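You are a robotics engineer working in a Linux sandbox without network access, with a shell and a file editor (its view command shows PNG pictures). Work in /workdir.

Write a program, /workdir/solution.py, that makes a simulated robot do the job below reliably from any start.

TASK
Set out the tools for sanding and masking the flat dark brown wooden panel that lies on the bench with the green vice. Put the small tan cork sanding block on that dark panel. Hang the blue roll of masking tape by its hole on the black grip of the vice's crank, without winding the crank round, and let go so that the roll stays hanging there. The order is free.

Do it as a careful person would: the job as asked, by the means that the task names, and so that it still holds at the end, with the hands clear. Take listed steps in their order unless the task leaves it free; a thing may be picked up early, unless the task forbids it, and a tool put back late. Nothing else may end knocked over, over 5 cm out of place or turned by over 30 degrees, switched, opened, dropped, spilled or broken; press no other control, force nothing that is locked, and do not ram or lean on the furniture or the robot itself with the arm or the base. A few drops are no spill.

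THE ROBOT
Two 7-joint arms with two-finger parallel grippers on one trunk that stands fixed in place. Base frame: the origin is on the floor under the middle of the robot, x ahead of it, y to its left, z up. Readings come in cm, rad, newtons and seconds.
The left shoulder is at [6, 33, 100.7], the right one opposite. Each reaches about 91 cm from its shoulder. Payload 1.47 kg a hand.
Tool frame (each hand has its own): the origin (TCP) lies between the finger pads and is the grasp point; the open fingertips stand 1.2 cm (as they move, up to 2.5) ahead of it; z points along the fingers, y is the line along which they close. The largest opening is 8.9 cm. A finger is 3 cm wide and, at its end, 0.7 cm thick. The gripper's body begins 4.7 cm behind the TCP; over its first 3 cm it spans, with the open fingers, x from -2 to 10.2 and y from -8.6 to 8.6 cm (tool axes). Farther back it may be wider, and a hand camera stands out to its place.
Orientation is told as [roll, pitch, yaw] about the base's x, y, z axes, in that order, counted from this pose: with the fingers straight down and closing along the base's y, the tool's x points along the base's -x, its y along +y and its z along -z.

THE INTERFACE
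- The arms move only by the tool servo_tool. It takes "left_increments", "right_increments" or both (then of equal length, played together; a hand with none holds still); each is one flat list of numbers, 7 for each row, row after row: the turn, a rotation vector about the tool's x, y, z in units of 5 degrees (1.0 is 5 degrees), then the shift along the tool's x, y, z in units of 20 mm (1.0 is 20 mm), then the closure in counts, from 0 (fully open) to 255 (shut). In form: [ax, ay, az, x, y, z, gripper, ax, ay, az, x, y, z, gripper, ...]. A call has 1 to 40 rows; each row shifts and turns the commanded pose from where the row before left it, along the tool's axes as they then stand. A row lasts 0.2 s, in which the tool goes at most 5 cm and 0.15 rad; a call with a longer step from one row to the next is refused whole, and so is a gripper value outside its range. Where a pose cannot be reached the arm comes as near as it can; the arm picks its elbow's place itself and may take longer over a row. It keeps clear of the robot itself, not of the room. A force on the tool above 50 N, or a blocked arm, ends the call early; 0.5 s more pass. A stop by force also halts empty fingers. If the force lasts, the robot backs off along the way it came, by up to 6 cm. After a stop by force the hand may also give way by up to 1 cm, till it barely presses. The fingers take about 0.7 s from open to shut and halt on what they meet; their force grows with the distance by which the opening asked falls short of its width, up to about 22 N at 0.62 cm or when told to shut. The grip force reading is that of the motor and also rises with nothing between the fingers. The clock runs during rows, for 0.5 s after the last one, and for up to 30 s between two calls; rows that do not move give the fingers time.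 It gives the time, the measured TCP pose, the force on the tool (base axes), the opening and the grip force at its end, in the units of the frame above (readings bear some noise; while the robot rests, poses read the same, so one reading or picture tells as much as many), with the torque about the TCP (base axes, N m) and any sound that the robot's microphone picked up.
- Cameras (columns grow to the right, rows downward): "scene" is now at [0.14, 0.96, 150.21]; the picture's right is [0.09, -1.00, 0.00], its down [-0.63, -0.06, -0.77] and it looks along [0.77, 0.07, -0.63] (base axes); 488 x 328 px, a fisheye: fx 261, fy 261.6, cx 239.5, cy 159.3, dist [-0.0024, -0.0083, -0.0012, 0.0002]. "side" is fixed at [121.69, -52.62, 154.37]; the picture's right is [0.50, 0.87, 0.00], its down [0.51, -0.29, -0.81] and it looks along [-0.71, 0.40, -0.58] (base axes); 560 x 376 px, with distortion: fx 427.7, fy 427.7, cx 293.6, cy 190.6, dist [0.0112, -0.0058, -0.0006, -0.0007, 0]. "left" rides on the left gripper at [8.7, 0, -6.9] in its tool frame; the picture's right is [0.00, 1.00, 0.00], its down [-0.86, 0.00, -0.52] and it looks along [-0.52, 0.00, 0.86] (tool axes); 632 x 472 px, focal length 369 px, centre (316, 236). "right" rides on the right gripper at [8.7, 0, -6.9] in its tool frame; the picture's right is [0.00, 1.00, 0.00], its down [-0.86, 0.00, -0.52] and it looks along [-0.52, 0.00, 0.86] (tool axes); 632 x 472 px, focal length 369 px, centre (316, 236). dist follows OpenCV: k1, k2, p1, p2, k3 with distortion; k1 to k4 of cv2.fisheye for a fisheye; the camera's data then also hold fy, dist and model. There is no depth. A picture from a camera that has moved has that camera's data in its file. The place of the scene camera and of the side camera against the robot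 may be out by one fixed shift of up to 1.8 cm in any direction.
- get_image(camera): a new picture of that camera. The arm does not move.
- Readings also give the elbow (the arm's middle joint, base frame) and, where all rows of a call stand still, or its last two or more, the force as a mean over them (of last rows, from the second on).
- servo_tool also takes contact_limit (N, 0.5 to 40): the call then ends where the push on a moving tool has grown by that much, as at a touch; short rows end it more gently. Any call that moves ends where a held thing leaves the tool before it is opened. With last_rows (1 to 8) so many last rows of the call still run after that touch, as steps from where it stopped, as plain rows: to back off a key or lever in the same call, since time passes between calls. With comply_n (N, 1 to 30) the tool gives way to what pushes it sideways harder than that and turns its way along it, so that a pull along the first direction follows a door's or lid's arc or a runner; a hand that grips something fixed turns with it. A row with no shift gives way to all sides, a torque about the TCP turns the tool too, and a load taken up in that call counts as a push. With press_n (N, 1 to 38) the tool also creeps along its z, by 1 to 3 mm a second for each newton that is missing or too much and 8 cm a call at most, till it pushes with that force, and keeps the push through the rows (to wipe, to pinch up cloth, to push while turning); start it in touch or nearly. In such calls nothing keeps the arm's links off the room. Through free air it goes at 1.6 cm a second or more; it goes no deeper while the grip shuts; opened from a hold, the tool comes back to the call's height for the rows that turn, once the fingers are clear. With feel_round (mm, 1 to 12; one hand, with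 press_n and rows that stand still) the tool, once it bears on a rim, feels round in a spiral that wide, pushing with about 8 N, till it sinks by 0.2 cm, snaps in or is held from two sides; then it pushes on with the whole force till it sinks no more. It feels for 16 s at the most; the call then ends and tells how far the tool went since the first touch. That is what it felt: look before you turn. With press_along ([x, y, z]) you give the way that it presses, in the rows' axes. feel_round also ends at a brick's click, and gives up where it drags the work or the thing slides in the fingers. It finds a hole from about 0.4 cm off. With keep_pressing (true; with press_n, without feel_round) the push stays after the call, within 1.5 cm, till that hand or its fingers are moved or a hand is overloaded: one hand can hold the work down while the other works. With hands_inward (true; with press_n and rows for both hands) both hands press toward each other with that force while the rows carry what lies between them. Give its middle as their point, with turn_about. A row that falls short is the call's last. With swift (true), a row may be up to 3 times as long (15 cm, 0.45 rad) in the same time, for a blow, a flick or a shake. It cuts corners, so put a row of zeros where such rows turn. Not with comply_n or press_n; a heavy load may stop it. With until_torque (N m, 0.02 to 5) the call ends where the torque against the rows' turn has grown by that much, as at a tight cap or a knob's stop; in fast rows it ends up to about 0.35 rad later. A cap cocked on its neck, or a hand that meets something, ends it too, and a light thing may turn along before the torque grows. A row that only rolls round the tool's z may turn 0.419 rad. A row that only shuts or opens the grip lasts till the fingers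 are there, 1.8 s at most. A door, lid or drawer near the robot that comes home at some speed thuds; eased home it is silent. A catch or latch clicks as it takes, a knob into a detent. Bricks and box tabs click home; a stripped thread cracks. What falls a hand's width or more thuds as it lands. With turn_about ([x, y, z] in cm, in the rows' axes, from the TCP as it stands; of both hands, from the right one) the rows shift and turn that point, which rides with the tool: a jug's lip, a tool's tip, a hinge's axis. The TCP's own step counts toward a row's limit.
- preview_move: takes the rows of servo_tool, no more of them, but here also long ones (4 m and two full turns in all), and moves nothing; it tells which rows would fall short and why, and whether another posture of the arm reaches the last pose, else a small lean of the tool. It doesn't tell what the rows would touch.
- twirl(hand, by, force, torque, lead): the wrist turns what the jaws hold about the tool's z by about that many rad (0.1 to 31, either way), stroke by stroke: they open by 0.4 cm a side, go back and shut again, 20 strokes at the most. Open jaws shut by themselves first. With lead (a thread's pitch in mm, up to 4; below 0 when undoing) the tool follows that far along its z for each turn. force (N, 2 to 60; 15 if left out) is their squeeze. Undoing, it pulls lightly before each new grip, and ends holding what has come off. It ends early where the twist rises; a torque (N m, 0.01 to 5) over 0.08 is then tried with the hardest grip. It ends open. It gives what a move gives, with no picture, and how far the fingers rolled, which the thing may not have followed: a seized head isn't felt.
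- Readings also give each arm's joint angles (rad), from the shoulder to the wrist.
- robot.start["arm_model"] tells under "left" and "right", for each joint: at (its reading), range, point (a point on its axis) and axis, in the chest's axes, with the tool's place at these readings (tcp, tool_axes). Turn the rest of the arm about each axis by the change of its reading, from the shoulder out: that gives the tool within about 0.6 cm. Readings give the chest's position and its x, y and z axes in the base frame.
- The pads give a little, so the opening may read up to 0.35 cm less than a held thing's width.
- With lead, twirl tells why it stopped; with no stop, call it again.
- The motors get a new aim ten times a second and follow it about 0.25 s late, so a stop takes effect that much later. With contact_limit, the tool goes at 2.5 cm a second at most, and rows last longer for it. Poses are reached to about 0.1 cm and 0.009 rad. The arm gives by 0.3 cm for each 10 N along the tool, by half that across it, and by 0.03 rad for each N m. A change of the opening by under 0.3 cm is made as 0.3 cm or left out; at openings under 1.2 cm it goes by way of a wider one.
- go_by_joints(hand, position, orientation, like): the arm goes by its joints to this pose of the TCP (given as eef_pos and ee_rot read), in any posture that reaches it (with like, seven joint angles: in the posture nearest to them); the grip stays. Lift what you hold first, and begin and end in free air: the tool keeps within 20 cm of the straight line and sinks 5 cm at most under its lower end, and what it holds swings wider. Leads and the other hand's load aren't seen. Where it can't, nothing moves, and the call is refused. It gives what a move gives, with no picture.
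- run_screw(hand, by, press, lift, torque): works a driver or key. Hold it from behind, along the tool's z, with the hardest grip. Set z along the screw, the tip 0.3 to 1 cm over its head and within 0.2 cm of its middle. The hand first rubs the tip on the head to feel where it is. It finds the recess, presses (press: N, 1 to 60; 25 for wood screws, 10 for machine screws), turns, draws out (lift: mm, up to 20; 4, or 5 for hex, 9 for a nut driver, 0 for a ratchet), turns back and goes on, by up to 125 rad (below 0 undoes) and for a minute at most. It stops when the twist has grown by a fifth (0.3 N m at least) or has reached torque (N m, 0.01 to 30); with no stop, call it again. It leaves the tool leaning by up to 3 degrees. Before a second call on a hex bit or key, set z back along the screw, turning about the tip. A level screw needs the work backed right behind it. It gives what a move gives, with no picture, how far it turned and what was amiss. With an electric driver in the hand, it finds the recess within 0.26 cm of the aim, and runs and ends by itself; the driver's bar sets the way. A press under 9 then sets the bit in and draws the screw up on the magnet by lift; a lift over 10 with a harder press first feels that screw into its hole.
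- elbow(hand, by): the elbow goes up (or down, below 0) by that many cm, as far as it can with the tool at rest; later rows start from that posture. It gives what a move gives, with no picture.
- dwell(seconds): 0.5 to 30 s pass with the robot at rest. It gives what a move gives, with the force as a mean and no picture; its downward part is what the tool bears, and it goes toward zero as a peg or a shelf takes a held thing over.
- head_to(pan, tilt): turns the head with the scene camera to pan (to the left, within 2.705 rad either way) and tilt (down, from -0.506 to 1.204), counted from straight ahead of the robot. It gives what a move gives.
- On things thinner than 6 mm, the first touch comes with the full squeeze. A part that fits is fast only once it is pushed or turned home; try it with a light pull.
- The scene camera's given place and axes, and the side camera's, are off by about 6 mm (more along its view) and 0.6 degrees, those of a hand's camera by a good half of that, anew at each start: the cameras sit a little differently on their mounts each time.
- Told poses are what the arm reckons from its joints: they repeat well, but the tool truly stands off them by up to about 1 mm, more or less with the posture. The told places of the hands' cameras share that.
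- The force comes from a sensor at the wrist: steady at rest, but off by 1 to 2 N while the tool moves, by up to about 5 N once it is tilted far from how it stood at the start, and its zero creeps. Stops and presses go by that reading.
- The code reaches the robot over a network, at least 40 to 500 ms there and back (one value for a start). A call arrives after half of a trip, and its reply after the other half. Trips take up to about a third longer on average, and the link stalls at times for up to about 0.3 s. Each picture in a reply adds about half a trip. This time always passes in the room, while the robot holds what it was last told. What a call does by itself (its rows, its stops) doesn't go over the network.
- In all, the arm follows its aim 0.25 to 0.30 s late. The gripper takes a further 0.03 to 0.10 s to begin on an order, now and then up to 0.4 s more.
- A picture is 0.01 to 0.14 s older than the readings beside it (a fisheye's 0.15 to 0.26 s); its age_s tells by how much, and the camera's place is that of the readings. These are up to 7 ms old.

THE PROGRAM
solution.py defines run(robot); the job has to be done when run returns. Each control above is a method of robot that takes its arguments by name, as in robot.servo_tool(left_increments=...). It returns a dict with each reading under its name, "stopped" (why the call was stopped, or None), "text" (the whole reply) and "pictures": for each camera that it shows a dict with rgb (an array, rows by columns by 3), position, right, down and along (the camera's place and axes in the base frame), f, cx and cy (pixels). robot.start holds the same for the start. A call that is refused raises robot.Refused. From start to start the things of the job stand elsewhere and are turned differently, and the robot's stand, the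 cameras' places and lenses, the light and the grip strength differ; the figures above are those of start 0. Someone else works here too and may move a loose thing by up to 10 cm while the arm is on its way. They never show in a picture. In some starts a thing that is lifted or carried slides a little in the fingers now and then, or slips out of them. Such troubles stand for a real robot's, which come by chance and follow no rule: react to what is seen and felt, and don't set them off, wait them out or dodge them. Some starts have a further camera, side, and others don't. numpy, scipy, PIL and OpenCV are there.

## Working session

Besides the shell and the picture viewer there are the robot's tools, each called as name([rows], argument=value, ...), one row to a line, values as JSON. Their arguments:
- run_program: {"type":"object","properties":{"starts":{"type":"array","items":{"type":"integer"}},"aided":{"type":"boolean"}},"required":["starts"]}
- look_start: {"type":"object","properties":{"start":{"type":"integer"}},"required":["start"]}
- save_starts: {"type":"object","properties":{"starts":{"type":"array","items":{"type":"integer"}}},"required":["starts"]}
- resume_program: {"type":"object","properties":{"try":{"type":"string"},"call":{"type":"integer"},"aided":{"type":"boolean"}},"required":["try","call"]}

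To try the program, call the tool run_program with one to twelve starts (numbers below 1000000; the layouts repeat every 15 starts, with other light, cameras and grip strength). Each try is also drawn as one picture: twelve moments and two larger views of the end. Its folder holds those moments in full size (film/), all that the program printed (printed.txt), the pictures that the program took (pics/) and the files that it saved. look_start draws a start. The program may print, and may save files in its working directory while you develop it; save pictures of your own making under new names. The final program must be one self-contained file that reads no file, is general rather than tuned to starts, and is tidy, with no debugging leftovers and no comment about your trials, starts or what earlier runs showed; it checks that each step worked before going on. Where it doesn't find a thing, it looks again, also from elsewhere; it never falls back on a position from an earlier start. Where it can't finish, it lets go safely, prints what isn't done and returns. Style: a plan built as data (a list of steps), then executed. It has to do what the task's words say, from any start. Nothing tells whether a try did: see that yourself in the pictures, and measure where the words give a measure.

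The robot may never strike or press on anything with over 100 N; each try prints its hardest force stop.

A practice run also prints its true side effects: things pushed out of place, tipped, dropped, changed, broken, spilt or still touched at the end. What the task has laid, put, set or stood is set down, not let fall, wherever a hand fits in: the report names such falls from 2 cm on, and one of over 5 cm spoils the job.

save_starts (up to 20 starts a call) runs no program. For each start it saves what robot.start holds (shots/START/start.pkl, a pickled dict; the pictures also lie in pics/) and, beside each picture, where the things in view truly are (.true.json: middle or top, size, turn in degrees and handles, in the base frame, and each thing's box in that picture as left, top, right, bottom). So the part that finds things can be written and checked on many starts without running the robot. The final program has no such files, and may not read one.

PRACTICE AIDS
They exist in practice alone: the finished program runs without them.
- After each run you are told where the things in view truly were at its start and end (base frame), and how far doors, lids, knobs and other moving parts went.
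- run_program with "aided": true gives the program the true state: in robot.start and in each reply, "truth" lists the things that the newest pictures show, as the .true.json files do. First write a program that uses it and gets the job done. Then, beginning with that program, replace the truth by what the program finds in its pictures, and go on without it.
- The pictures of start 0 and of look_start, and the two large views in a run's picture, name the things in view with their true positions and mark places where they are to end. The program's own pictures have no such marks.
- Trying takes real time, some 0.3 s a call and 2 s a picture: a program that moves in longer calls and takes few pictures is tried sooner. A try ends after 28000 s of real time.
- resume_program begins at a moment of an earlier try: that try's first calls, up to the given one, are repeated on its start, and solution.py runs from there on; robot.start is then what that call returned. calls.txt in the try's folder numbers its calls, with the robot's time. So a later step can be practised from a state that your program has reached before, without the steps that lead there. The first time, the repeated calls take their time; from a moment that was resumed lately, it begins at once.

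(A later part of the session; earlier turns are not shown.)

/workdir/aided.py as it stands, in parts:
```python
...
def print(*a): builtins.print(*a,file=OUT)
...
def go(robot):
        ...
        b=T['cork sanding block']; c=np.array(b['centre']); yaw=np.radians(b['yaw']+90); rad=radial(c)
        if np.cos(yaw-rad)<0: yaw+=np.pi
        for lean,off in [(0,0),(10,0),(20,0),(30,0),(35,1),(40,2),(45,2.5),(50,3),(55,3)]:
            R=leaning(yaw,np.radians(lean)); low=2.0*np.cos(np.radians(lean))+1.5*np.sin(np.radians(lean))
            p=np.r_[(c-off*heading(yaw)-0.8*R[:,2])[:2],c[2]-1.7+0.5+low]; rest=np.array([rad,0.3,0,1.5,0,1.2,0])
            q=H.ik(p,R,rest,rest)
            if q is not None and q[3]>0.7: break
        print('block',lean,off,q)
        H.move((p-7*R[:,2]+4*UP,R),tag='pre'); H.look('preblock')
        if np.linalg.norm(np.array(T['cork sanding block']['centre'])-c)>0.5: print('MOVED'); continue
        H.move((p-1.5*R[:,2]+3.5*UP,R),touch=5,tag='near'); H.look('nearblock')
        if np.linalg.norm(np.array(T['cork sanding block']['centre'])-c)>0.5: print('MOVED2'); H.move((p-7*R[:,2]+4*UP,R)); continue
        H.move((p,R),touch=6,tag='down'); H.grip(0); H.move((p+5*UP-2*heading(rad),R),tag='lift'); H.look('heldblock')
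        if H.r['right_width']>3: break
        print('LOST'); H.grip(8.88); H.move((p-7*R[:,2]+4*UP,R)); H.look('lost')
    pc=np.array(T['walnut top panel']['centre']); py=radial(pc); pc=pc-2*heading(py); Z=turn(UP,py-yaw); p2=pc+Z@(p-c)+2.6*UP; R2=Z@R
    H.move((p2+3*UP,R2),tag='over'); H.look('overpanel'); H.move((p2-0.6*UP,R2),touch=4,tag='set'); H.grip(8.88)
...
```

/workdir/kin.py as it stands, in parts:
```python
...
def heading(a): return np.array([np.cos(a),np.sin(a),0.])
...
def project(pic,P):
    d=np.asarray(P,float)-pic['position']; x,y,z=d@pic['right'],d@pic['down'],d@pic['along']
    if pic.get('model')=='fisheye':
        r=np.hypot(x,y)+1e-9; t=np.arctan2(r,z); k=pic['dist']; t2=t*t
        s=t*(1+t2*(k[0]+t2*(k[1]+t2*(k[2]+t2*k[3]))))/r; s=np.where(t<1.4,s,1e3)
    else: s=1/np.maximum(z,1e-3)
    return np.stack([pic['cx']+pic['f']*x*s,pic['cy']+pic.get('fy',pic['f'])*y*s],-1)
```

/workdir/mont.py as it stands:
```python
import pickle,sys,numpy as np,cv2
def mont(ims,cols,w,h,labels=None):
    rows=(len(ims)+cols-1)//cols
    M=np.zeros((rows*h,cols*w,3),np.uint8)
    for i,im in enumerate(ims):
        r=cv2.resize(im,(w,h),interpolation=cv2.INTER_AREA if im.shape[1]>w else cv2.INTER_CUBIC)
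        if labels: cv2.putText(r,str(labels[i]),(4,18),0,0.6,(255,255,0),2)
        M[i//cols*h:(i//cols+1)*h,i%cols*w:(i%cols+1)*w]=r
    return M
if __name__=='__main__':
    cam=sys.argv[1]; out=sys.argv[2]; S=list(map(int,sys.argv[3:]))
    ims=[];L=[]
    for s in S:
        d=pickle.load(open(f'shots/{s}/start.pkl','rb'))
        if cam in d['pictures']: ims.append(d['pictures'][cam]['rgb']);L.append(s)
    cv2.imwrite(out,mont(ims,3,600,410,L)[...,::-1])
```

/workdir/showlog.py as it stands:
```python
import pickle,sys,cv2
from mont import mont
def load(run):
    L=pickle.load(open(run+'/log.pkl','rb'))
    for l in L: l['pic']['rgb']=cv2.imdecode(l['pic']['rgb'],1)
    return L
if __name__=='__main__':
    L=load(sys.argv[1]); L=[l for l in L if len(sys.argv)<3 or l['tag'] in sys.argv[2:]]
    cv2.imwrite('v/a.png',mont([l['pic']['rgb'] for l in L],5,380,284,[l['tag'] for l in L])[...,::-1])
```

```bash
cd /workdir; cat > o.sh <<'E'
awk '/look/{k=$3$4$5$6$7$8$9$10$11$12$13$14$15$16$17; if(k==p) next; p=k} {print}' $1/out.txt | sed 's/stopped in //; s/ \[\]$//; s/  */ /g' | cut -c1-170
E
for s in 0 5 12; do echo == $s; bash o.sh runs/006_start$s | tail -n +8; done; for s in 2 10; do bash o.sh runs/006_start$s | grep 'look\|MOVED\|LOST\|^block\|^down'; done
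```

```text
== 0
vblock t=24.1 err [ 0.02 0.02 -0.06] 0.008 q [ 0.31 -0.69 0.03 2.69 0.04 0.3 -0.02] F [-1.1, 0.3, 0.6] w 8.88 0.0 
block 0 0 [ 0.2810874 0.27671195 0.06330568 1.87404531 -0.02073324 0.99141742
 -0.53677225]
pre t=28.5 err [0.03 0.07 0.01] 0.012 q [ 0.45 0.2 -0.13 1.66 0.04 1.29 -0.58] F [0.1, -0.1, -0.1] w 8.88 0.0 
near t=32.1 err [0.02 0.02 0.01] 0.006 q [ 0.45 0.23 -0.12 1.79 0.03 1.12 -0.57] F [-0.2, -0.2, 0.2] w 8.88 0.0 
 look nearblock [([61.1, -20.8, 89.7], 139.0, 0), ([70.0, 0.6, 89.2], -54.0, 0), ([78.0, -39.1, 88.9], -90.0, 0)]
MOVED2
 t=34.1 err [-0.05 -0.01 -0.02] 0.005 q [ 0.45 0.19 -0.12 1.67 0.02 1.28 -0.57] F [-0.2, -0.1, 0.0] w 8.88 0.0 
block 0 0 [ 0.14171653 0.3702869 0.08772806 1.74113513 -0.03702784 1.03171801
 -0.61266055]
pre t=35.9 err [ 0.03 -0.05 -0.04] 0.004 q [ 0.35 0.31 -0.16 1.51 0.05 1.33 -0.67] F [-0.2, -0.3, -0.2] w 8.88 0.0 
near t=39.5 err [-0.03 -0.03 -0.03] 0.003 q [ 0.35 0.33 -0.15 1.66 0.05 1.16 -0.68] F [-0.2, -0.4, 0.4] w 8.88 0.1 
down t=42.7 err [0.02 0.03 0.1 ] 0.005 q [ 0.39 0.37 -0.2 1.74 0.08 1.03 -0.69] F [-0.2, -0.1, 0.1] w 8.88 0.0 
 grip 0 6.2 21.7 [-0.1, -0.1, 0.2]
lift t=46.3 err [-0.01 -0.06 -0.11] 0.004 q [ 0.39 0.26 -0.2 1.75 0.06 1.14 -0.68] F [-0.2, -0.3, -1.1] w 6.2 21.7 
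 look heldblock [([59.1, -21.3, 94.5], 139.0, 0), ([70.0, 0.6, 89.2], -54.0, 0), ([78.0, -39.1, 88.9], -90.0, 0)]
over t=50.5 err [-0.67 0.5 -0.01] 0.022 q [-0. 1.06 -0.3 0.48 0.26 1.62 -0.08] F [0.0, -0.1, -0.7] w 6.2 21.8 
 look overpanel [([75.2, -38.4, 94.4], 87.0, 0), ([70.0, 0.6, 89.2], -54.0, 0), ([78.0, -39.1, 88.9], -90.0, 0)]
set t=53.2 err [-0.13 0.11 0.71] 0.004 q [-0. 1.05 -0.27 0.58 0.23 1.53 -0.07] F [-0.3, -0.2, 0.2] w 6.2 21.7 row 3 (right hand): the force on the tool changed
 grip 8.88 8.88 0.0 [-0.4, 0.1, 0.0]
off t=55.9 err [ -0.33 0.12 -10.14] 0.004 q [-0.04 1.13 -0.24 0.36 0.22 1.65 -0.04] F [-0.4, -0.2, 0.1] w 8.88 0.0 
 look placed [([75.8, -38.8, 91.5], 86.0, 0), ([70.0, 0.6, 89.2], -54.0, 0), ([78.0, -39.1, 88.9], -90.0, 0)]
jump [ 0.32 0.23 0.18 1.55 -0.07 0.77 0.04] None
vgrip t=63.7 err [-0.06 -0.05 0.05] 0.01 q [ 0.61 0.06 0.38 1.55 -0.29 1.09 0.57] F [-0.4, 0.3, 0.3] w 8.88 0.0 
vgrip t=66.9 err [-0.12 0. 0.03] 0.011 q [ 0.78 0.07 0.52 1.8 -0.98 1.19 1.64] F [-0.9, 0.6, 0.5] w 8.88 0.2 
 grip 4.6 4.56 0.0 [-1.2, 0.5, 0.5]
pre t=74.5 err [-2.21 1.09 0.43] 0.109 q [ 0.5 0.93 0.23 0.42 -0.25 1.78 1.8 ] F [-0.3, -0.1, 0.2] w 4.56 0.0 
near t=77.1 err [-0.01 -0.05 0.02] 0.003 q [ 0.41 0.84 0.18 0.87 -0.13 1.44 1.85] F [-0.3, -0.2, 0.3] w 4.56 0.0 
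down t=80.0 err [ 0.02 0.02 -0.03] 0.003 q [ 0.41 0.84 0.17 0.99 -0.13 1.32 1.86] F [-0.1, -0.3, 0.3] w 4.56 0.0 
 grip 0 2.0 22.0 [0.2, -0.1, 0.4]
lift t=83.4 err [-0.09 0.03 -6.75] 0.005 q [ 0.47 1. 0.13 0.43 -0.11 1.72 1.83] F [-0.3, -0.2, -1.1] w 2.0 21.7 
 look heldtape [([75.8, -38.8, 91.5], 86.0, 0), ([69.9, 0.7, 98.4], -53.0, 0), ([78.0, -39.1, 88.9], -90.0, 0)]
mid t=89.0 err [ 0.01 -0.12 -0.07] 0.001 q [ 0.73 -0.42 0.22 2.27 -0.72 0.89 1.3 ] F [-1.0, 0.3, -0.8] w 2.0 22.3 
prehang t=93.0 err [0.05 0.04 0.08] 0.003 q [ 0.74 0.33 0.79 2.26 -1.77 1.71 2.47] F [-1.5, 0.4, -0.4] w 2.0 21.7 
 look prehang [([75.8, -38.8, 91.5], 86.0, 0), ([35.9, 15.1, 99.3], 91.0, 90), ([78.0, -39.1, 88.9], -90.0, 0)]
thread t=97.1 err [ 0.02 -0.02 0.01] 0.003 q [ 0.65 0.35 0.7 2.21 -1.9 1.59 2.45] F [-1.7, 0.5, -0.4] w 2.0 21.8 
lower t=100.3 err [0.02 0.01 0.62] 0.002 q [ 0.67 0.41 0.68 2.2 -1.92 1.63 2.48] F [-1.8, 0.4, 1.1] w 2.0 21.7 row 12 (right hand): the force on the tool change
 look lowered [([75.8, -38.8, 91.5], 86.0, 0), ([43.1, 15.0, 97.3], 91.0, 90), ([78.0, -39.1, 88.9], -90.0, 0)]
 grip 3.6 3.64 0.0 [-1.8, 0.4, 0.6]
back t=106.4 err [-0.03 -0.03 -0.01] 0.001 q [ 0.81 0.39 0.78 2.25 -1.75 1.78 2.52] F [-1.3, 0.4, 0.5] w 3.64 0.0 
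 look back [([75.8, -38.8, 91.5], 86.0, 0), ([43.1, 15.0, 97.3], 90.0, 90), ([78.0, -39.1, 88.9], -90.0, 0)]
up t=108.8 err [-0.07 0. -5.85] 0.227 q [ 0.61 -0.06 0.82 2.18 -1.31 1.24 2.08] F [-1.3, 0.6, 0.7] w 3.64 0.1 
== 5
vblock t=25.9 err [-0.07 -0. -0.09] 0.006 q [ 0.76 0.4 -0.36 1.59 0.33 0.34 -0.22] F [0.2, -0.2, 0.2] w 8.88 0.2 
block 40 2 [ 0.71062187 1.10533159 -0.38585399 0.79654961 -0.20532929 0.77224628
 0.9234746 ]
pre t=29.7 err [ 0.01 0.03 -0.04] 0.004 q [ 0.98 0.94 -0.77 0.99 0.15 0.84 0.76] F [0.2, -0.5, 0.1] w 8.88 0.1 
near t=33.6 err [ 0.07 -0.03 0.01] 0.004 q [ 0.85 1.1 -0.72 0.8 0.18 0.84 0.76] F [-0.2, -0.5, 0.0] w 8.88 0.1 
 look nearblock [([86.1, 6.8, 89.7], 75.0, 0), ([59.2, -3.6, 89.2], 62.0, 0), ([78.7, -16.8, 88.9], 96.0, 0)]
MOVED2
 t=36.1 err [-0.07 0.01 0.02] 0.01 q [ 0.98 0.93 -0.76 1. 0.13 0.84 0.75] F [0.0, -0.2, -0.1] w 8.88 0.0 
block 55 3 None
pre t=38.3 err [ 0.05 -0.06 0.06] 0.006 q [ 1. 1.2 -0.92 0.72 0.03 0.83 1.08] F [0.2, -0.5, 0.2] w 8.88 0.0 
near t=41.3 err [-2.3 0.56 1.81] 0.005 q [ 0.79 1.37 -0.88 0.32 0.05 0.96 1.08] F [-0.1, 0.0, 1.2] w 8.88 0.0 
down t=43.5 err [-3.23 0.57 5.2 ] 0.002 q [ 0.86 1.31 -0.87 0.51 0.02 0.86 1.09] F [0.1, -0.1, -0.2] w 8.88 0.2 
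 grip 0 0.0 22.8 [0.0, 0.0, 0.1]
lift t=46.8 err [-0.18 -0.13 -0.14] 0.006 q [ 0.79 1.35 -0.85 0.41 0.03 0.89 1.07] F [0.0, -0.6, 0.5] w 0.0 23.0 
LOST
 grip 8.88 8.88 0.1 [-0.2, -0.5, 0.4]
 t=51.0 err [0.14 0.08 0.02] 0.005 q [ 0.98 1.19 -0.87 0.7 -0.03 0.83 1.1 ] F [-0.2, -0.9, 0.3] w 8.88 0.0 
block 55 3 None
pre t=53.1 err [ 0.02 -0. 0.07] 0.007 q [ 1. 1.17 -0.87 0.75 -0.03 0.8 1.09] F [-0.1, -0.2, 0.2] w 8.88 0.1 
near t=55.9 err [-2.35 0.44 1.72] 0.009 q [ 0.77 1.38 -0.82 0.28 0. 0.98 1.08] F [0.4, -0.2, -0.2] w 8.88 0.2 
down t=58.0 err [-3.18 0.58 5.31] 0.008 q [ 0.83 1.33 -0.84 0.44 0. 0.9 1.08] F [-0.3, -0.2, -0.1] w 8.88 0.0 
 grip 0 0.0 22.2 [-0.2, -0.2, -0.1]
lift t=61.3 err [-0.15 -0.08 -0.05] 0.002 q [ 0.81 1.33 -0.84 0.47 0.01 0.86 1.07] F [0.3, -0.6, 0.4] w 0.0 23.0 
LOST
 grip 8.88 8.88 0.1 [0.3, -0.7, 0.3]
 t=65.7 err [0.06 0.2 0.09] 0.003 q [ 0.98 1.19 -0.87 0.7 -0.02 0.83 1.09] F [-0.3, -0.2, -0.1] w 8.88 0.1 
over t=70.3 err [-0.1 0.02 -0.1 ] 0.007 q [ 0.39 0.44 -0.29 2.02 -0.49 -0.29 0.52] F [-0.4, -0.2, 0.4] w 8.88 0.0 
set t=73.2 err [0.05 0.05 0.75] 0.007 q [ 0.39 0.5 -0.3 2.01 -0.47 -0.36 0.51] F [-0.1, -0.3, 0.6] w 8.88 0.1 row 3 (right hand): the force on the tool changed
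 grip 8.88 8.88 0.1 [0.5, -0.3, 1.4]
off t=76.5 err [-0.07 -0.07 -0. ] 0.003 q [ 0.37 0.15 -0.26 2.21 -0.53 -0.2 0.5 ] F [0.1, -0.6, -0.3] w 8.88 0.0 
jump [ 0.48 -0.17 0.02 2.02 0. 0.7 -0. ] None
vgrip t=83.7 err [ 0.06 -0.11 0. ] 0.006 q [ 0.75 0.24 0.35 1.33 -0.38 1.17 0.64] F [-0.1, -0.3, -0.2] w 8.88 0.0 
vgrip t=87.9 err [-0.09 0. 0.04] 0.005 q [ 0.79 0.28 0.63 1.57 -1.09 1.33 1.67] F [-0.4, -0.6, 0.0] w 8.88 0.0 
 grip 4.6 4.6 0.0 [-0.1, -0.3, -0.1]
pre t=95.6 err [ 0.06 -0. -0.08] 0.003 q [ 0.18 0.33 0.42 1.42 -0.13 1.42 1.91] F [-0.2, -0.3, 0.2] w 4.6 0.0 
near t=98.3 err [-0.03 0.07 -0.03] 0.002 q [ 0.18 0.35 0.4 1.67 -0.14 1.14 1.92] F [0.3, 0.0, 0.4] w 4.6 0.0 
down t=101.4 err [ 0.04 -0.05 0.06] 0.002 q [ 0.19 0.39 0.38 1.74 -0.16 1.05 1.93] F [-0.3, 0.1, -0.1] w 4.6 0.0 
 grip 0 1.92 27.8 [-0.1, 0.2, 2.5]
lift t=105.6 err [-0.08 0.05 -0.04] 0.005 q [ 0.22 0.33 0.38 1.36 -0.13 1.48 1.9 ] F [-0.1, -0.5, -0.7] w 1.92 27.5 
 look heldtape [([86.1, 6.8, 89.7], 75.0, 0), ([59.1, -3.6, 105.1], 62.0, 0), ([78.7, -16.8, 88.9], 96.0, 0)]
mid t=111.7 err [ 0.03 0.05 -0.03] 0.011 q [ 0.4 -0.3 0.58 2.13 -0.65 0.89 1.33] F [-0.1, -0.6, -1.2] w 1.88 27.9 
prehang t=115.2 err [ 0.55 -1.34 5.74] 0.079 q [-0.47 -0.76 1.66 2.14 -1.06 0.79 2.14] F [-0.3, -1.0, -1.2] w 1.92 27.9 
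 look prehang [([86.1, 6.8, 89.7], 75.0, 0), ([36.3, 18.7, 104.9], 95.0, 85), ([78.7, -16.8, 88.9], 96.0, 0)]
thread t=116.9 err [-6.7 -1.24 5.72] 0.08 q [-0.48 -0.76 1.66 2.13 -1.06 0.79 2.14] F [0.1, -0.7, -1.1] w 1.92 28.4 
lower t=129.3 err [-0.66 -0.14 0.62] 0.008 q [-0.85 -0.84 1.97 2.03 -1.27 0.8 2.43] F [0.2, -0.8, -0.9] w 1.88 28.0 
 look lowered [([86.1, 6.8, 89.7], 75.0, 0), ([42.4, 19.8, 97.3], 91.0, 89), ([78.7, -16.8, 88.9], 96.0, 0)]
 grip 3.6 3.52 0.1 [0.3, -0.7, 0.0]
back t=135.9 err [ 0.07 0.02 -0.11] 0.0 q [-0.81 -0.6 2.23 2.08 -1.31 1.17 2.43] F [-0.1, -0.6, -0.3] w 3.52 0.0 
 look back [([86.1, 6.8, 89.7], 75.0, 0), ([42.5, 20.0, 97.3], 90.0, 90), ([78.7, -16.8, 88.9], 96.0, 0)]
up t=137.9 err [ 0.03 -0.02 -12.05] 0.454 q [-0.77 -0.45 2.18 2.08 -1.3 1.15 2.31] F [0.2, -0.2, -0.1] w 3.52 0.2 
== 12
vblock t=21.1 err [-0.05 -0.02 0.06] 0.004 q [-0.06 0.21 0.58 1.86 -0.33 0.26 0.24] F [-0.1, 0.0, 0.3] w 8.87 0.1 
block 20 0 [ 0.58259498 1.02476009 -0.12017832 0.76447291 -0.04130965 1.03465764
 0.4293821 ]
pre t=23.9 err [-0.03 0.09 0.01] 0.003 q [ 0.43 0.94 0.36 0.62 -0.46 1.3 0.54] F [-0.2, 0.2, 0.3] w 8.87 0.0 
near t=27.0 err [-0.03 -0.06 0.02] 0.001 q [ 0.42 1.02 0.34 0.64 -0.47 1.2 0.54] F [-0.1, 0.0, 0.0] w 8.87 0.0 
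down t=29.7 err [ 0.05 -0.04 -0.01] 0.001 q [ 0.4 1.05 0.33 0.74 -0.48 1.08 0.57] F [-0.1, 0.0, 0.1] w 8.87 0.0 
 grip 0 6.19 22.2 [-0.2, -0.2, 0.2]
lift t=32.9 err [-0.05 -0.01 -0.06] 0.001 q [ 0.35 0.9 0.4 0.88 -0.51 1.11 0.59] F [0.2, 0.6, -0.6] w 6.19 23.1 
 look heldblock [([72.8, 3.2, 94.6], 97.0, 0), ([56.1, 6.7, 89.2], -95.0, 0), ([77.0, -19.1, 88.9], -105.0, 0)]
over t=36.0 err [-0.07 0.12 0.05] 0.007 q [-0.14 0.6 0.46 1.41 -0.35 0.85 0.2 ] F [-0.2, 0.3, -0.8] w 6.19 22.5 
 look overpanel [([74.9, -19.4, 94.5], 101.0, 0), ([56.1, 6.7, 89.2], -95.0, 0), ([77.0, -19.1, 88.9], -105.0, 0)]
set t=38.4 err [ 0.07 -0.1 0.61] 0.003 q [-0.17 0.64 0.48 1.45 -0.39 0.78 0.22] F [-0.5, 0.1, 0.2] w 6.19 23.2 row 3 (right hand): the force on the tool changed
 grip 8.88 8.87 0.0 [-0.1, 0.2, -0.1]
off t=41.5 err [-0.05 -0.01 -0.02] 0.003 q [-0.2 0.47 0.52 1.37 -0.29 1.01 0.16] F [0.0, 0.0, 0.1] w 8.87 0.0 
 look placed [([75.1, -19.6, 91.5], 101.0, 0), ([56.1, 6.7, 89.2], -95.0, 0), ([77.0, -19.1, 88.9], -105.0, 0)]
jump [ 0.48 -0.07 0.19 1.91 0.02 0.7 -0.01] None
vgrip t=46.2 err [ 0.03 -0.02 0.04] 0.002 q [ 0.73 0.25 0.38 1.32 -0.38 1.19 0.64] F [-0.2, 0.3, 0.0] w 8.87 0.0 
vgrip t=49.7 err [0.05 0. 0.07] 0.006 q [ 0.62 0.33 0.86 1.56 -1.17 1.39 1.69] F [0.0, 0.3, 0.1] w 8.87 0.1 
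 grip 4.6 4.56 0.2 [-0.1, 0.2, 0.2]
pre t=56.2 err [ 0.02 -0.02 0.05] 0.004 q [ 0.19 0.55 0.77 1.21 -0.37 1.52 2.2 ] F [0.0, 0.0, -0.1] w 4.56 0.1 
near t=58.1 err [-0.03 -0.02 -0.04] 0.005 q [ 0.13 0.57 0.76 1.48 -0.4 1.25 2.24] F [-0.1, -0.1, -0.1] w 4.56 0.0 
 look neartape [([75.1, -19.6, 91.5], 101.0, 0), ([60.7, 1.9, 89.2], -94.0, 0), ([77.0, -19.1, 88.9], -105.0, 0)]
MOVED2
 t=60.2 err [-0.08 0.04 -0.08] 0.002 q [ 0.2 0.54 0.75 1.21 -0.36 1.52 2.2 ] F [-0.3, 0.4, -0.3] w 4.56 0.0 
pre t=61.8 err [ 0.05 -0.03 0.06] 0.004 q [ 0.12 0.58 0.75 1.14 -0.38 1.55 2.09] F [0.0, 0.2, -0.1] w 4.56 0.0 
 look pretape [([75.1, -19.6, 91.5], 101.0, 0), ([61.3, 1.2, 89.2], -95.0, 0), ([77.0, -19.1, 88.9], -105.0, 0)]
MOVED
pre t=62.9 err [-0.06 0.03 -0.02] 0.006 q [ 0.11 0.58 0.75 1.15 -0.38 1.55 2.07] F [-0.3, 0.2, -0.2] w 4.56 0.1 
near t=65.0 err [ 0.11 -0.05 -0.02] 0.002 q [ 0.04 0.6 0.74 1.43 -0.41 1.27 2.12] F [-0.2, 0.2, 0.1] w 4.56 0.0 
down t=67.2 err [-0.06 0.05 0.01] 0.002 q [ 0.04 0.62 0.72 1.5 -0.43 1.18 2.13] F [0.0, 0.0, -0.3] w 4.56 0.0 
 grip 0 1.99 22.1 [0.0, 0.0, -0.1]
lift t=71.0 err [-0.09 0.05 0.01] 0.004 q [ 0.14 0.6 0.74 1.06 -0.39 1.62 2.07] F [0.1, 0.0, -1.2] w 1.99 23.3 
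 look heldtape [([75.1, -19.6, 91.5], 101.0, 0), ([61.2, 1.2, 105.2], -96.0, 0), ([77.0, -19.1, 88.9], -105.0, 0)]
mid t=76.2 err [-0.02 0. 0. ] 0.005 q [ 0.13 -0.39 0.8 2.15 -0.49 0.83 1.22] F [-0.2, 0.0, -0.9] w 1.99 23.0 
prehang t=78.8 err [ 0.9 -1.93 6.02] 0.123 q [-0.44 -0.81 1.59 2.16 -0.96 0.72 2.05] F [-0.4, 0.3, -0.6] w 1.99 22.5 
 look prehang [([75.1, -19.6, 91.5], 101.0, 0), ([36.6, 18.1, 105.2], -72.0, 83), ([77.0, -19.1, 88.9], -105.0, 0)]
thread t=80.5 err [-5.13 -1.51 4.78] 0.098 q [-0.53 -0.75 1.68 2.13 -1.09 0.76 2.16] F [-0.4, 0.1, -0.5] w 1.99 22.8 
lower t=83.1 err [-4.48 -1.26 6.39] 0.082 q [-0.59 -0.71 1.76 2.12 -1.17 0.8 2.23] F [-0.5, 0.3, -0.6] w 1.99 22.2 row 10 (right hand): the force on the tool change
 look lowered [([75.1, -19.6, 91.5], 101.0, 0), ([38.5, 18.7, 103.1], -77.0, 85), ([77.0, -19.1, 88.9], -105.0, 0)]
 grip 3.6 3.65 0.3 [-0.4, 0.2, -0.7]
back t=87.9 err [ 1.43 -0.06 -0.04] 0.001 q [-0.39 -0.67 1.76 2.15 -1.08 0.98 2.19] F [-0.1, 0.1, -0.6] w 3.65 0.3 
 look back [([75.1, -19.6, 91.5], 101.0, 0), ([30.8, 17.8, 101.2], 72.0, 86), ([77.0, -19.1, 88.9], -105.0, 0)]
up t=88.8 err [ 1.44 -0.05 -15.03] 0.489 q [-0.39 -0.67 1.76 2.15 -1.08 0.98 2.19] F [-0.4, 0.1, -0.5] w 3.65 0.7 
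 look scene [([87.4, -14.3, 89.7], -67.0, 0), ([65.8, -13.9, 89.2], 20.0, 0), ([80.2, -37.7, 88.9], 87.0, 0)]
block 35 1 [ 0.13939336 0.9832648 0.12033522 0.97502893 0.0522559 0.58938065
down t=33.2 err [-0.02 0.03 -0.02] 0.003 q [-0.01 1.02 0.4 0.97 -0.31 0.61 -0.09] F [0.0, 0.4, -0.2] w 8.88 0.0 
 look heldblock [([85.5, -14.8, 94.7], -67.0, 0), ([65.8, -13.9, 89.2], 20.0, 0), ([80.2, -37.7, 88.9], 87.0, 0)]
 look overpanel [([78.3, -37.6, 94.5], -93.0, 0), ([65.8, -13.9, 89.2], 20.0, 0), ([80.2, -37.7, 88.9], 87.0, 0)]
 look placed [([78.2, -37.6, 91.5], -94.0, 0), ([65.8, -13.9, 89.2], 20.0, 0), ([80.2, -37.7, 88.9], 87.0, 0)]
down t=70.3 err [-0.04 0.05 0.04] 0.003 q [ 0.2 0.43 0.13 1.65 -0.06 1.07 1.65] F [0.2, 0.4, 0.0] w 4.65 0.1 
 look heldtape [([78.2, -37.6, 91.5], -94.0, 0), ([65.8, -13.9, 105.2], 20.0, 0), ([80.2, -37.7, 88.9], 87.0, 0)]
 look prehang [([78.2, -37.6, 91.5], -94.0, 0), ([40.7, 10.0, 99.4], 90.0, 90), ([80.2, -37.7, 88.9], 87.0, 0)]
 look lowered [([78.2, -37.6, 91.5], -94.0, 0), ([48.1, 10.0, 97.2], 90.0, 90), ([80.2, -37.7, 88.9], 87.0, 0)]
 look scene [([93.1, -12.4, 89.7], 98.0, 0), ([68.8, -9.4, 89.2], -133.0, 0), ([77.1, -33.6, 88.9], 99.0, 0)]
block 45 2.5 [ 0.28608923 1.15483095 -0.09544896 0.77356988 -0.0323178 0.43532729
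down t=33.4 err [-0.03 0.04 -0.08] 0.011 q [ 0.38 1.17 -0.3 0.78 0.25 0.44 0.05] F [-0.1, -0.1, 0.0] w 8.89 0.0 
 look heldblock [([91.2, -12.9, 94.7], 97.0, 1), ([68.8, -9.4, 89.2], -133.0, 0), ([77.1, -33.6, 88.9], 99.0, 0)]
 look overpanel [([75.2, -33.6, 94.6], 89.0, 0), ([68.8, -9.4, 89.2], -133.0, 0), ([77.1, -33.6, 88.9], 99.0, 0)]
 look placed [([75.2, -33.7, 91.5], 89.0, 0), ([68.8, -9.4, 89.2], -133.0, 0), ([77.1, -33.6, 88.9], 99.0, 0)]
down t=72.3 err [ 0.08 0.01 -0.01] 0.009 q [ 0.38 0.58 -0.02 1.41 0.01 1.15 1.67] F [0.2, -0.8, 0.5] w 4.56 0.0 
 look heldtape [([75.2, -33.7, 91.5], 89.0, 0), ([68.9, -9.3, 105.2], -133.0, 1), ([77.1, -33.6, 88.9], 99.0, 0)]
 look prehang [([75.2, -33.7, 91.5], 89.0, 0), ([35.9, 15.1, 99.4], -91.0, 90), ([77.1, -33.6, 88.9], 99.0, 0)]
 look lowered [([75.2, -33.7, 91.5], 89.0, 0), ([43.3, 15.0, 97.2], -90.0, 90), ([77.1, -33.6, 88.9], 99.0, 0)]
```

```bash
cd /workdir; cat > col.py <<'E'
import glob,numpy as np,cv2
from showlog import load
from kin import *
from mont import mont
np.set_printoptions(precision=2,suppress=True,linewidth=200)
def feat(rgb):
    l=np.log(cv2.GaussianBlur(rgb.astype(np.float32),(0,0),0.8)+4); return np.dstack([l[...,1],l[...,0]-l[...,1],l[...,1]-l[...,2]])
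def samp(pic,F,t,a,b):
    y=np.radians(t['yaw']); g=np.random.default_rng(0).uniform(-1,1,(200,2))*[a,b]
    P=np.r_[t['centre'][:2],t['foot_top_z'][1]]+g[:,:1]*heading(y)+g[:,1:]*heading(y+np.pi/2)
    uv=project(pic,P).round().astype(int); ok=(uv>=0).all(1)&(uv[:,0]<F.shape[1])&(uv[:,1]<F.shape[0])
    return np.median(F[uv[ok,1],uv[ok,0]],0) if ok.sum()>20 else np.zeros(3)*np.nan
ims=[]
for run in sorted(glob.glob('runs/00[56]*')):
    for l in load(run):
        if l['tag'] not in('scene','survey','nearblock','placed'): continue
        pic=l['pic']; F=feat(pic['rgb']); T=l['truth']
        m=(F[...,1]>0.1)&(F[...,1]<0.45)&(F[...,2]>0.1)&(F[...,2]<0.6); m&=F[...,0]>np.percentile(F[...,0][m],60)
        ref=np.median(F[m],0)
        print(run[9:],l['tag'][:6],ref,'cork',samp(pic,F,T['cork sanding block'],2.3,4.5)-ref,'panel',samp(pic,F,T['walnut top panel'],11,6)-ref)
        if run[-2:] in('t2','t5','10') and l['tag']!='placed':
            D=F-ref; v=np.clip(128+D*[100,400,300],0,255).astype(np.uint8); im=pic['rgb']
            if l['tag']=='scene': v=v[60:210,80:290]; im=im[60:210,80:290]
            ims+=[im,v]
cv2.imwrite('v/a.png',mont(ims,6,330,246)[...,::-1])
E
python3 col.py
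```

```text
start1 scene [5.19 0.19 0.25] cork [-0.4   0.1   0.27] panel [-0.87  0.13 -0.01]
start1 survey [5.19 0.21 0.29] cork [-0.35  0.08  0.21] panel [-0.93  0.15  0.04]
start1 placed [5.17 0.21 0.29] cork [nan nan nan] panel [-0.99  0.19  0.13]
start0 scene [5.18 0.23 0.27] cork [-0.44  0.11  0.3 ] panel [-0.89  0.14  0.02]
start0 survey [5.33 0.18 0.26] cork [-0.37  0.09  0.21] panel [-0.85  0.15  0.04]
start0 nearbl [5.16 0.2  0.29] cork [-0.36  0.08  0.26] panel [nan nan nan]
start0 nearbl [5.18 0.19 0.27] cork [-0.42  0.09  0.27] panel [nan nan nan]
start0 placed [4.72 0.28 0.34] cork [-0.05  0.01  0.26] panel [-0.44  0.06  0.06]
start10 scene [5.14 0.2  0.26] cork [-0.4   0.1   0.27] panel [-0.89  0.13  0.02]
start10 survey [5.27 0.18 0.25] cork [-0.38  0.09  0.23] panel [-0.93  0.16  0.05]
start10 nearbl [5.19 0.2  0.29] cork [-0.37  0.09  0.24] panel [nan nan nan]
start10 placed [5.19 0.19 0.25] cork [-0.36  0.09  0.25] panel [-0.98  0.17  0.19]
start12 scene [5.08 0.19 0.26] cork [-0.43  0.1   0.29] panel [-0.97  0.15  0.08]
start12 survey [5.29 0.18 0.24] cork [-0.36  0.08  0.22] panel [-0.95  0.17  0.09]
start12 nearbl [5.08 0.19 0.27] cork [-0.51  0.11  0.38] panel [nan nan nan]
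start12 placed [5.12 0.19 0.25] cork [-0.35  0.1   0.28] panel [-1.    0.18  0.19]
start2 scene [5.23 0.15 0.22] cork [-0.42  0.1   0.28] panel [-0.89  0.1  -0.04]
start2 survey [5.33 0.19 0.25] cork [-0.36  0.09  0.21] panel [-0.92  0.15  0.03]
start2 nearbl [5.19 0.2  0.27] cork [-0.39  0.09  0.28] panel [nan nan nan]
start2 placed [5.31 0.19 0.25] cork [-0.34  0.09  0.24] panel [-0.96  0.17  0.15]
start4 scene [5.15 0.17 0.27] cork [-0.4   0.1   0.27] panel [-0.31 -0.14 -0.18]
start5 scene [5.19 0.17 0.27] cork [-0.41  0.1   0.28] panel [-0.97  0.15  0.08]
start5 survey [5.21 0.16 0.26] cork [-0.38  0.09  0.23] panel [-1.04  0.18  0.13]
start5 nearbl [5.01 0.18 0.3 ] cork [-0.29  0.08  0.25] panel [-0.94  0.09 -0.  ]
start5 nearbl [5.08 0.17 0.28] cork [-0.38  0.09  0.27] panel [-0.97  0.12  0.01]
start5 nearbl [5.09 0.17 0.28] cork [-0.38  0.09  0.27] panel [-0.94  0.11  0.01]
start5 placed [5.06 0.18 0.29] cork [-0.36  0.09  0.26] panel [-1.08  0.2   0.19]
```

View /workdir/v/a.png

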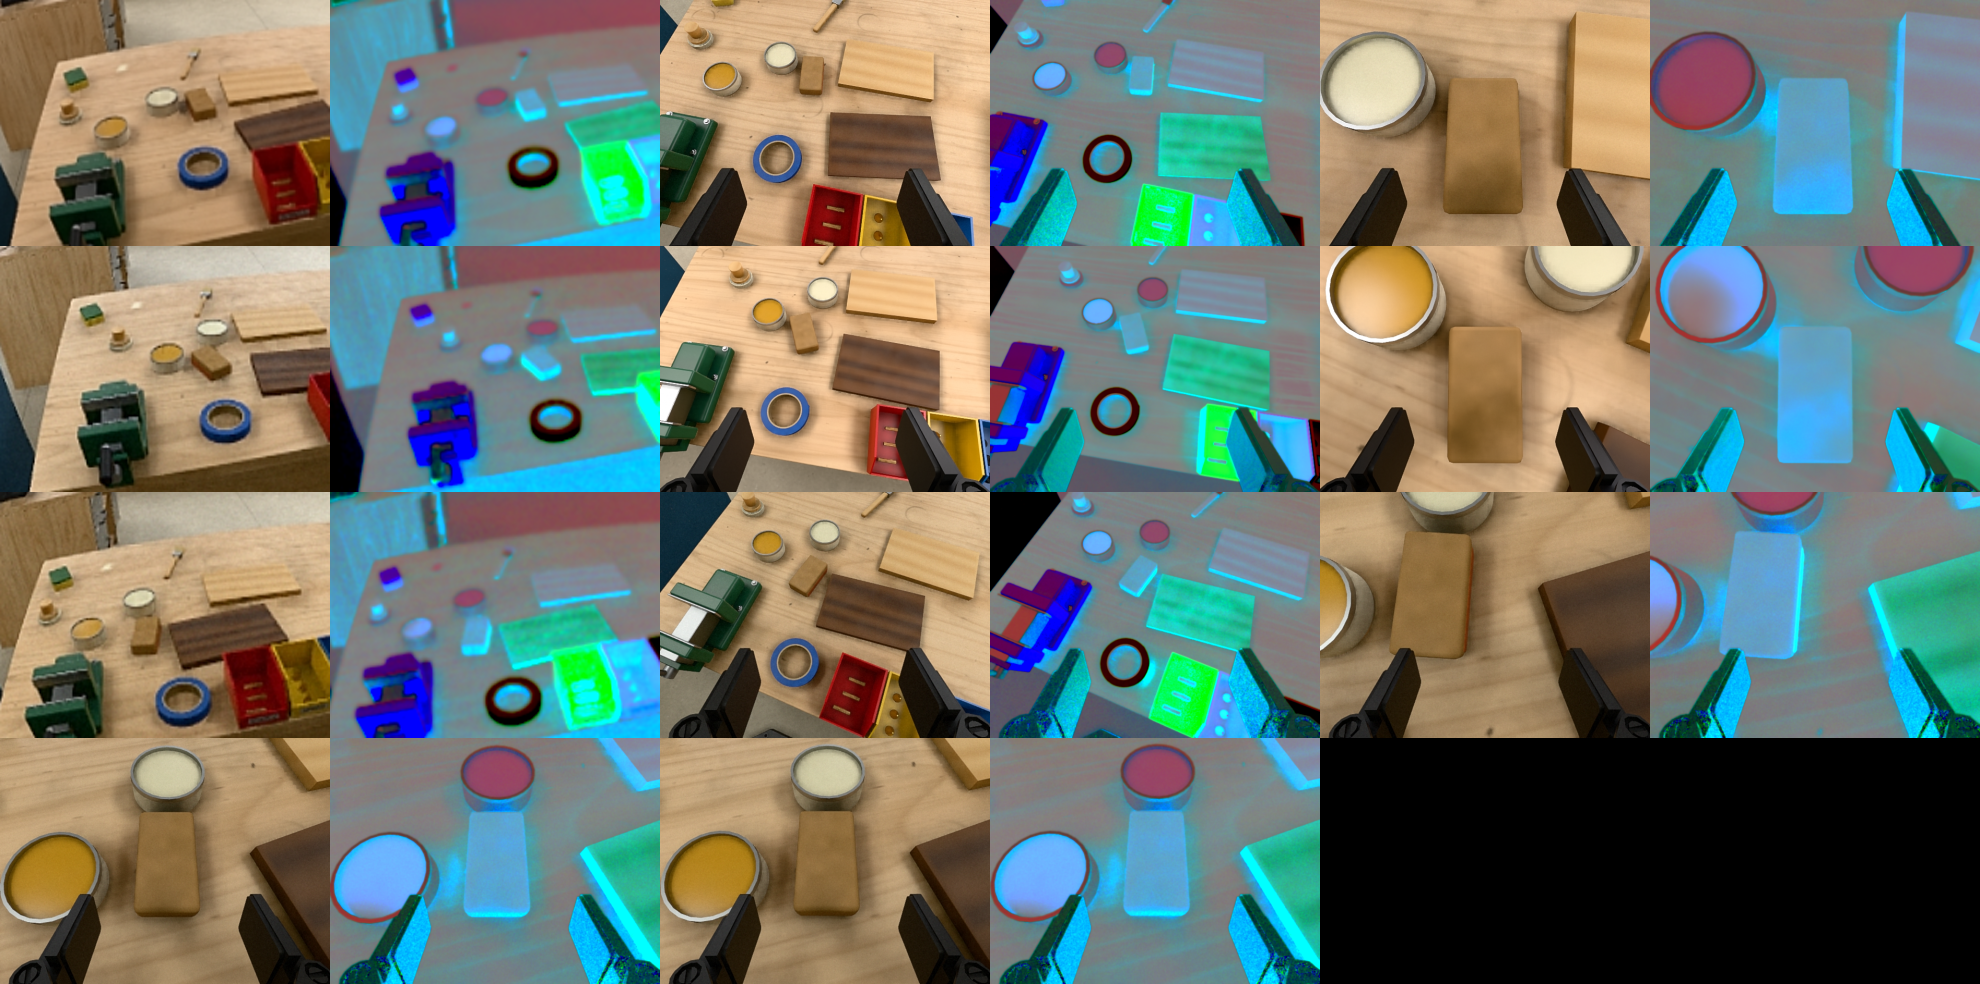

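```bash
cd /workdir; cat > col.py <<'E'
import glob,numpy as np,cv2
from showlog import load
from kin import *
from mont import mont
def feat(rgb):
    l=np.log(cv2.GaussianBlur(rgb.astype(np.float32),(0,0),0.8)+4); return np.dstack([l[...,1],l[...,0]-l[...,1],l[...,1]-l[...,2]])
def pts(pic,F,t,a,b,z,hole=None):
    y=np.radians(t['yaw']); g=np.random.default_rng(0).uniform(-1,1,(600,2))*[a,b]
    if hole: g=g[(np.abs(g)>hole).any(1)]
    P=np.r_[t['centre'][:2],t['foot_top_z'][z]]+g[:,:1]*heading(y)+g[:,1:]*heading(y+np.pi/2)
    uv=project(pic,P).round().astype(int); ok=(uv>=0).all(1)&(uv[:,0]<F.shape[1])&(uv[:,1]<min(320,F.shape[0]))
    return F[uv[ok,1],uv[ok,0]]
I=[np.full((700,800,3),255,np.uint8) for _ in range(2)]
def plot(D,c):
    for d in D:
        cv2.circle(I[0],(int((d[0]+1.6)*400),int(500-d[1]*1000)),1,c,-1); cv2.circle(I[1],(int((d[0]+1.6)*400),int(500-d[2]*600)),1,c,-1)
for run in sorted(glob.glob('runs/00[56]*')):
    ref=None
    for l in load(run):
        if l['tag'] not in('survey','block','preblock','nearblock','placed','panel'): continue
        pic=l['pic']; F=feat(pic['rgb']); T=l['truth']
        if ref is None:
            m=(F[...,1]>0.1)&(F[...,1]<0.45)&(F[...,2]>0.1)&(F[...,2]<0.6); m&=F[...,0]>np.percentile(F[...,0][m],50); ref=np.median(F[m],0)
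        F=F-ref
        if l['tag']!='placed':
            plot(pts(pic,F,T['cork sanding block'],6,9,0,(4.5,7.5)),(0,160,0)); plot(pts(pic,F,T['walnut top panel'],11,6,1)[:100],(0,0,0))
        plot(pts(pic,F,T['cork sanding block'],2.3,4.5,1)[:100],(0,0,255))
for k in np.arange(-1.6,0.4,0.2):
    for im in I: cv2.line(im,(int((k+1.6)*400),0),(int((k+1.6)*400),700),(200,200,200)); cv2.putText(im,'%.1f'%k,(int((k+1.6)*400),690),0,0.4,(0,0,0))
for k in np.arange(-0.3,0.9,0.1):
    for im,s in zip(I,(1000,600)): cv2.line(im,(0,int(500-k*s)),(800,int(500-k*s)),(200,200,200)); cv2.putText(im,'%.1f'%k,(0,int(500-k*s)),0,0.4,(0,0,0))
cv2.imwrite('v/a.png',np.hstack(I))
E
python3 col.py
```

```text
(no output)
```

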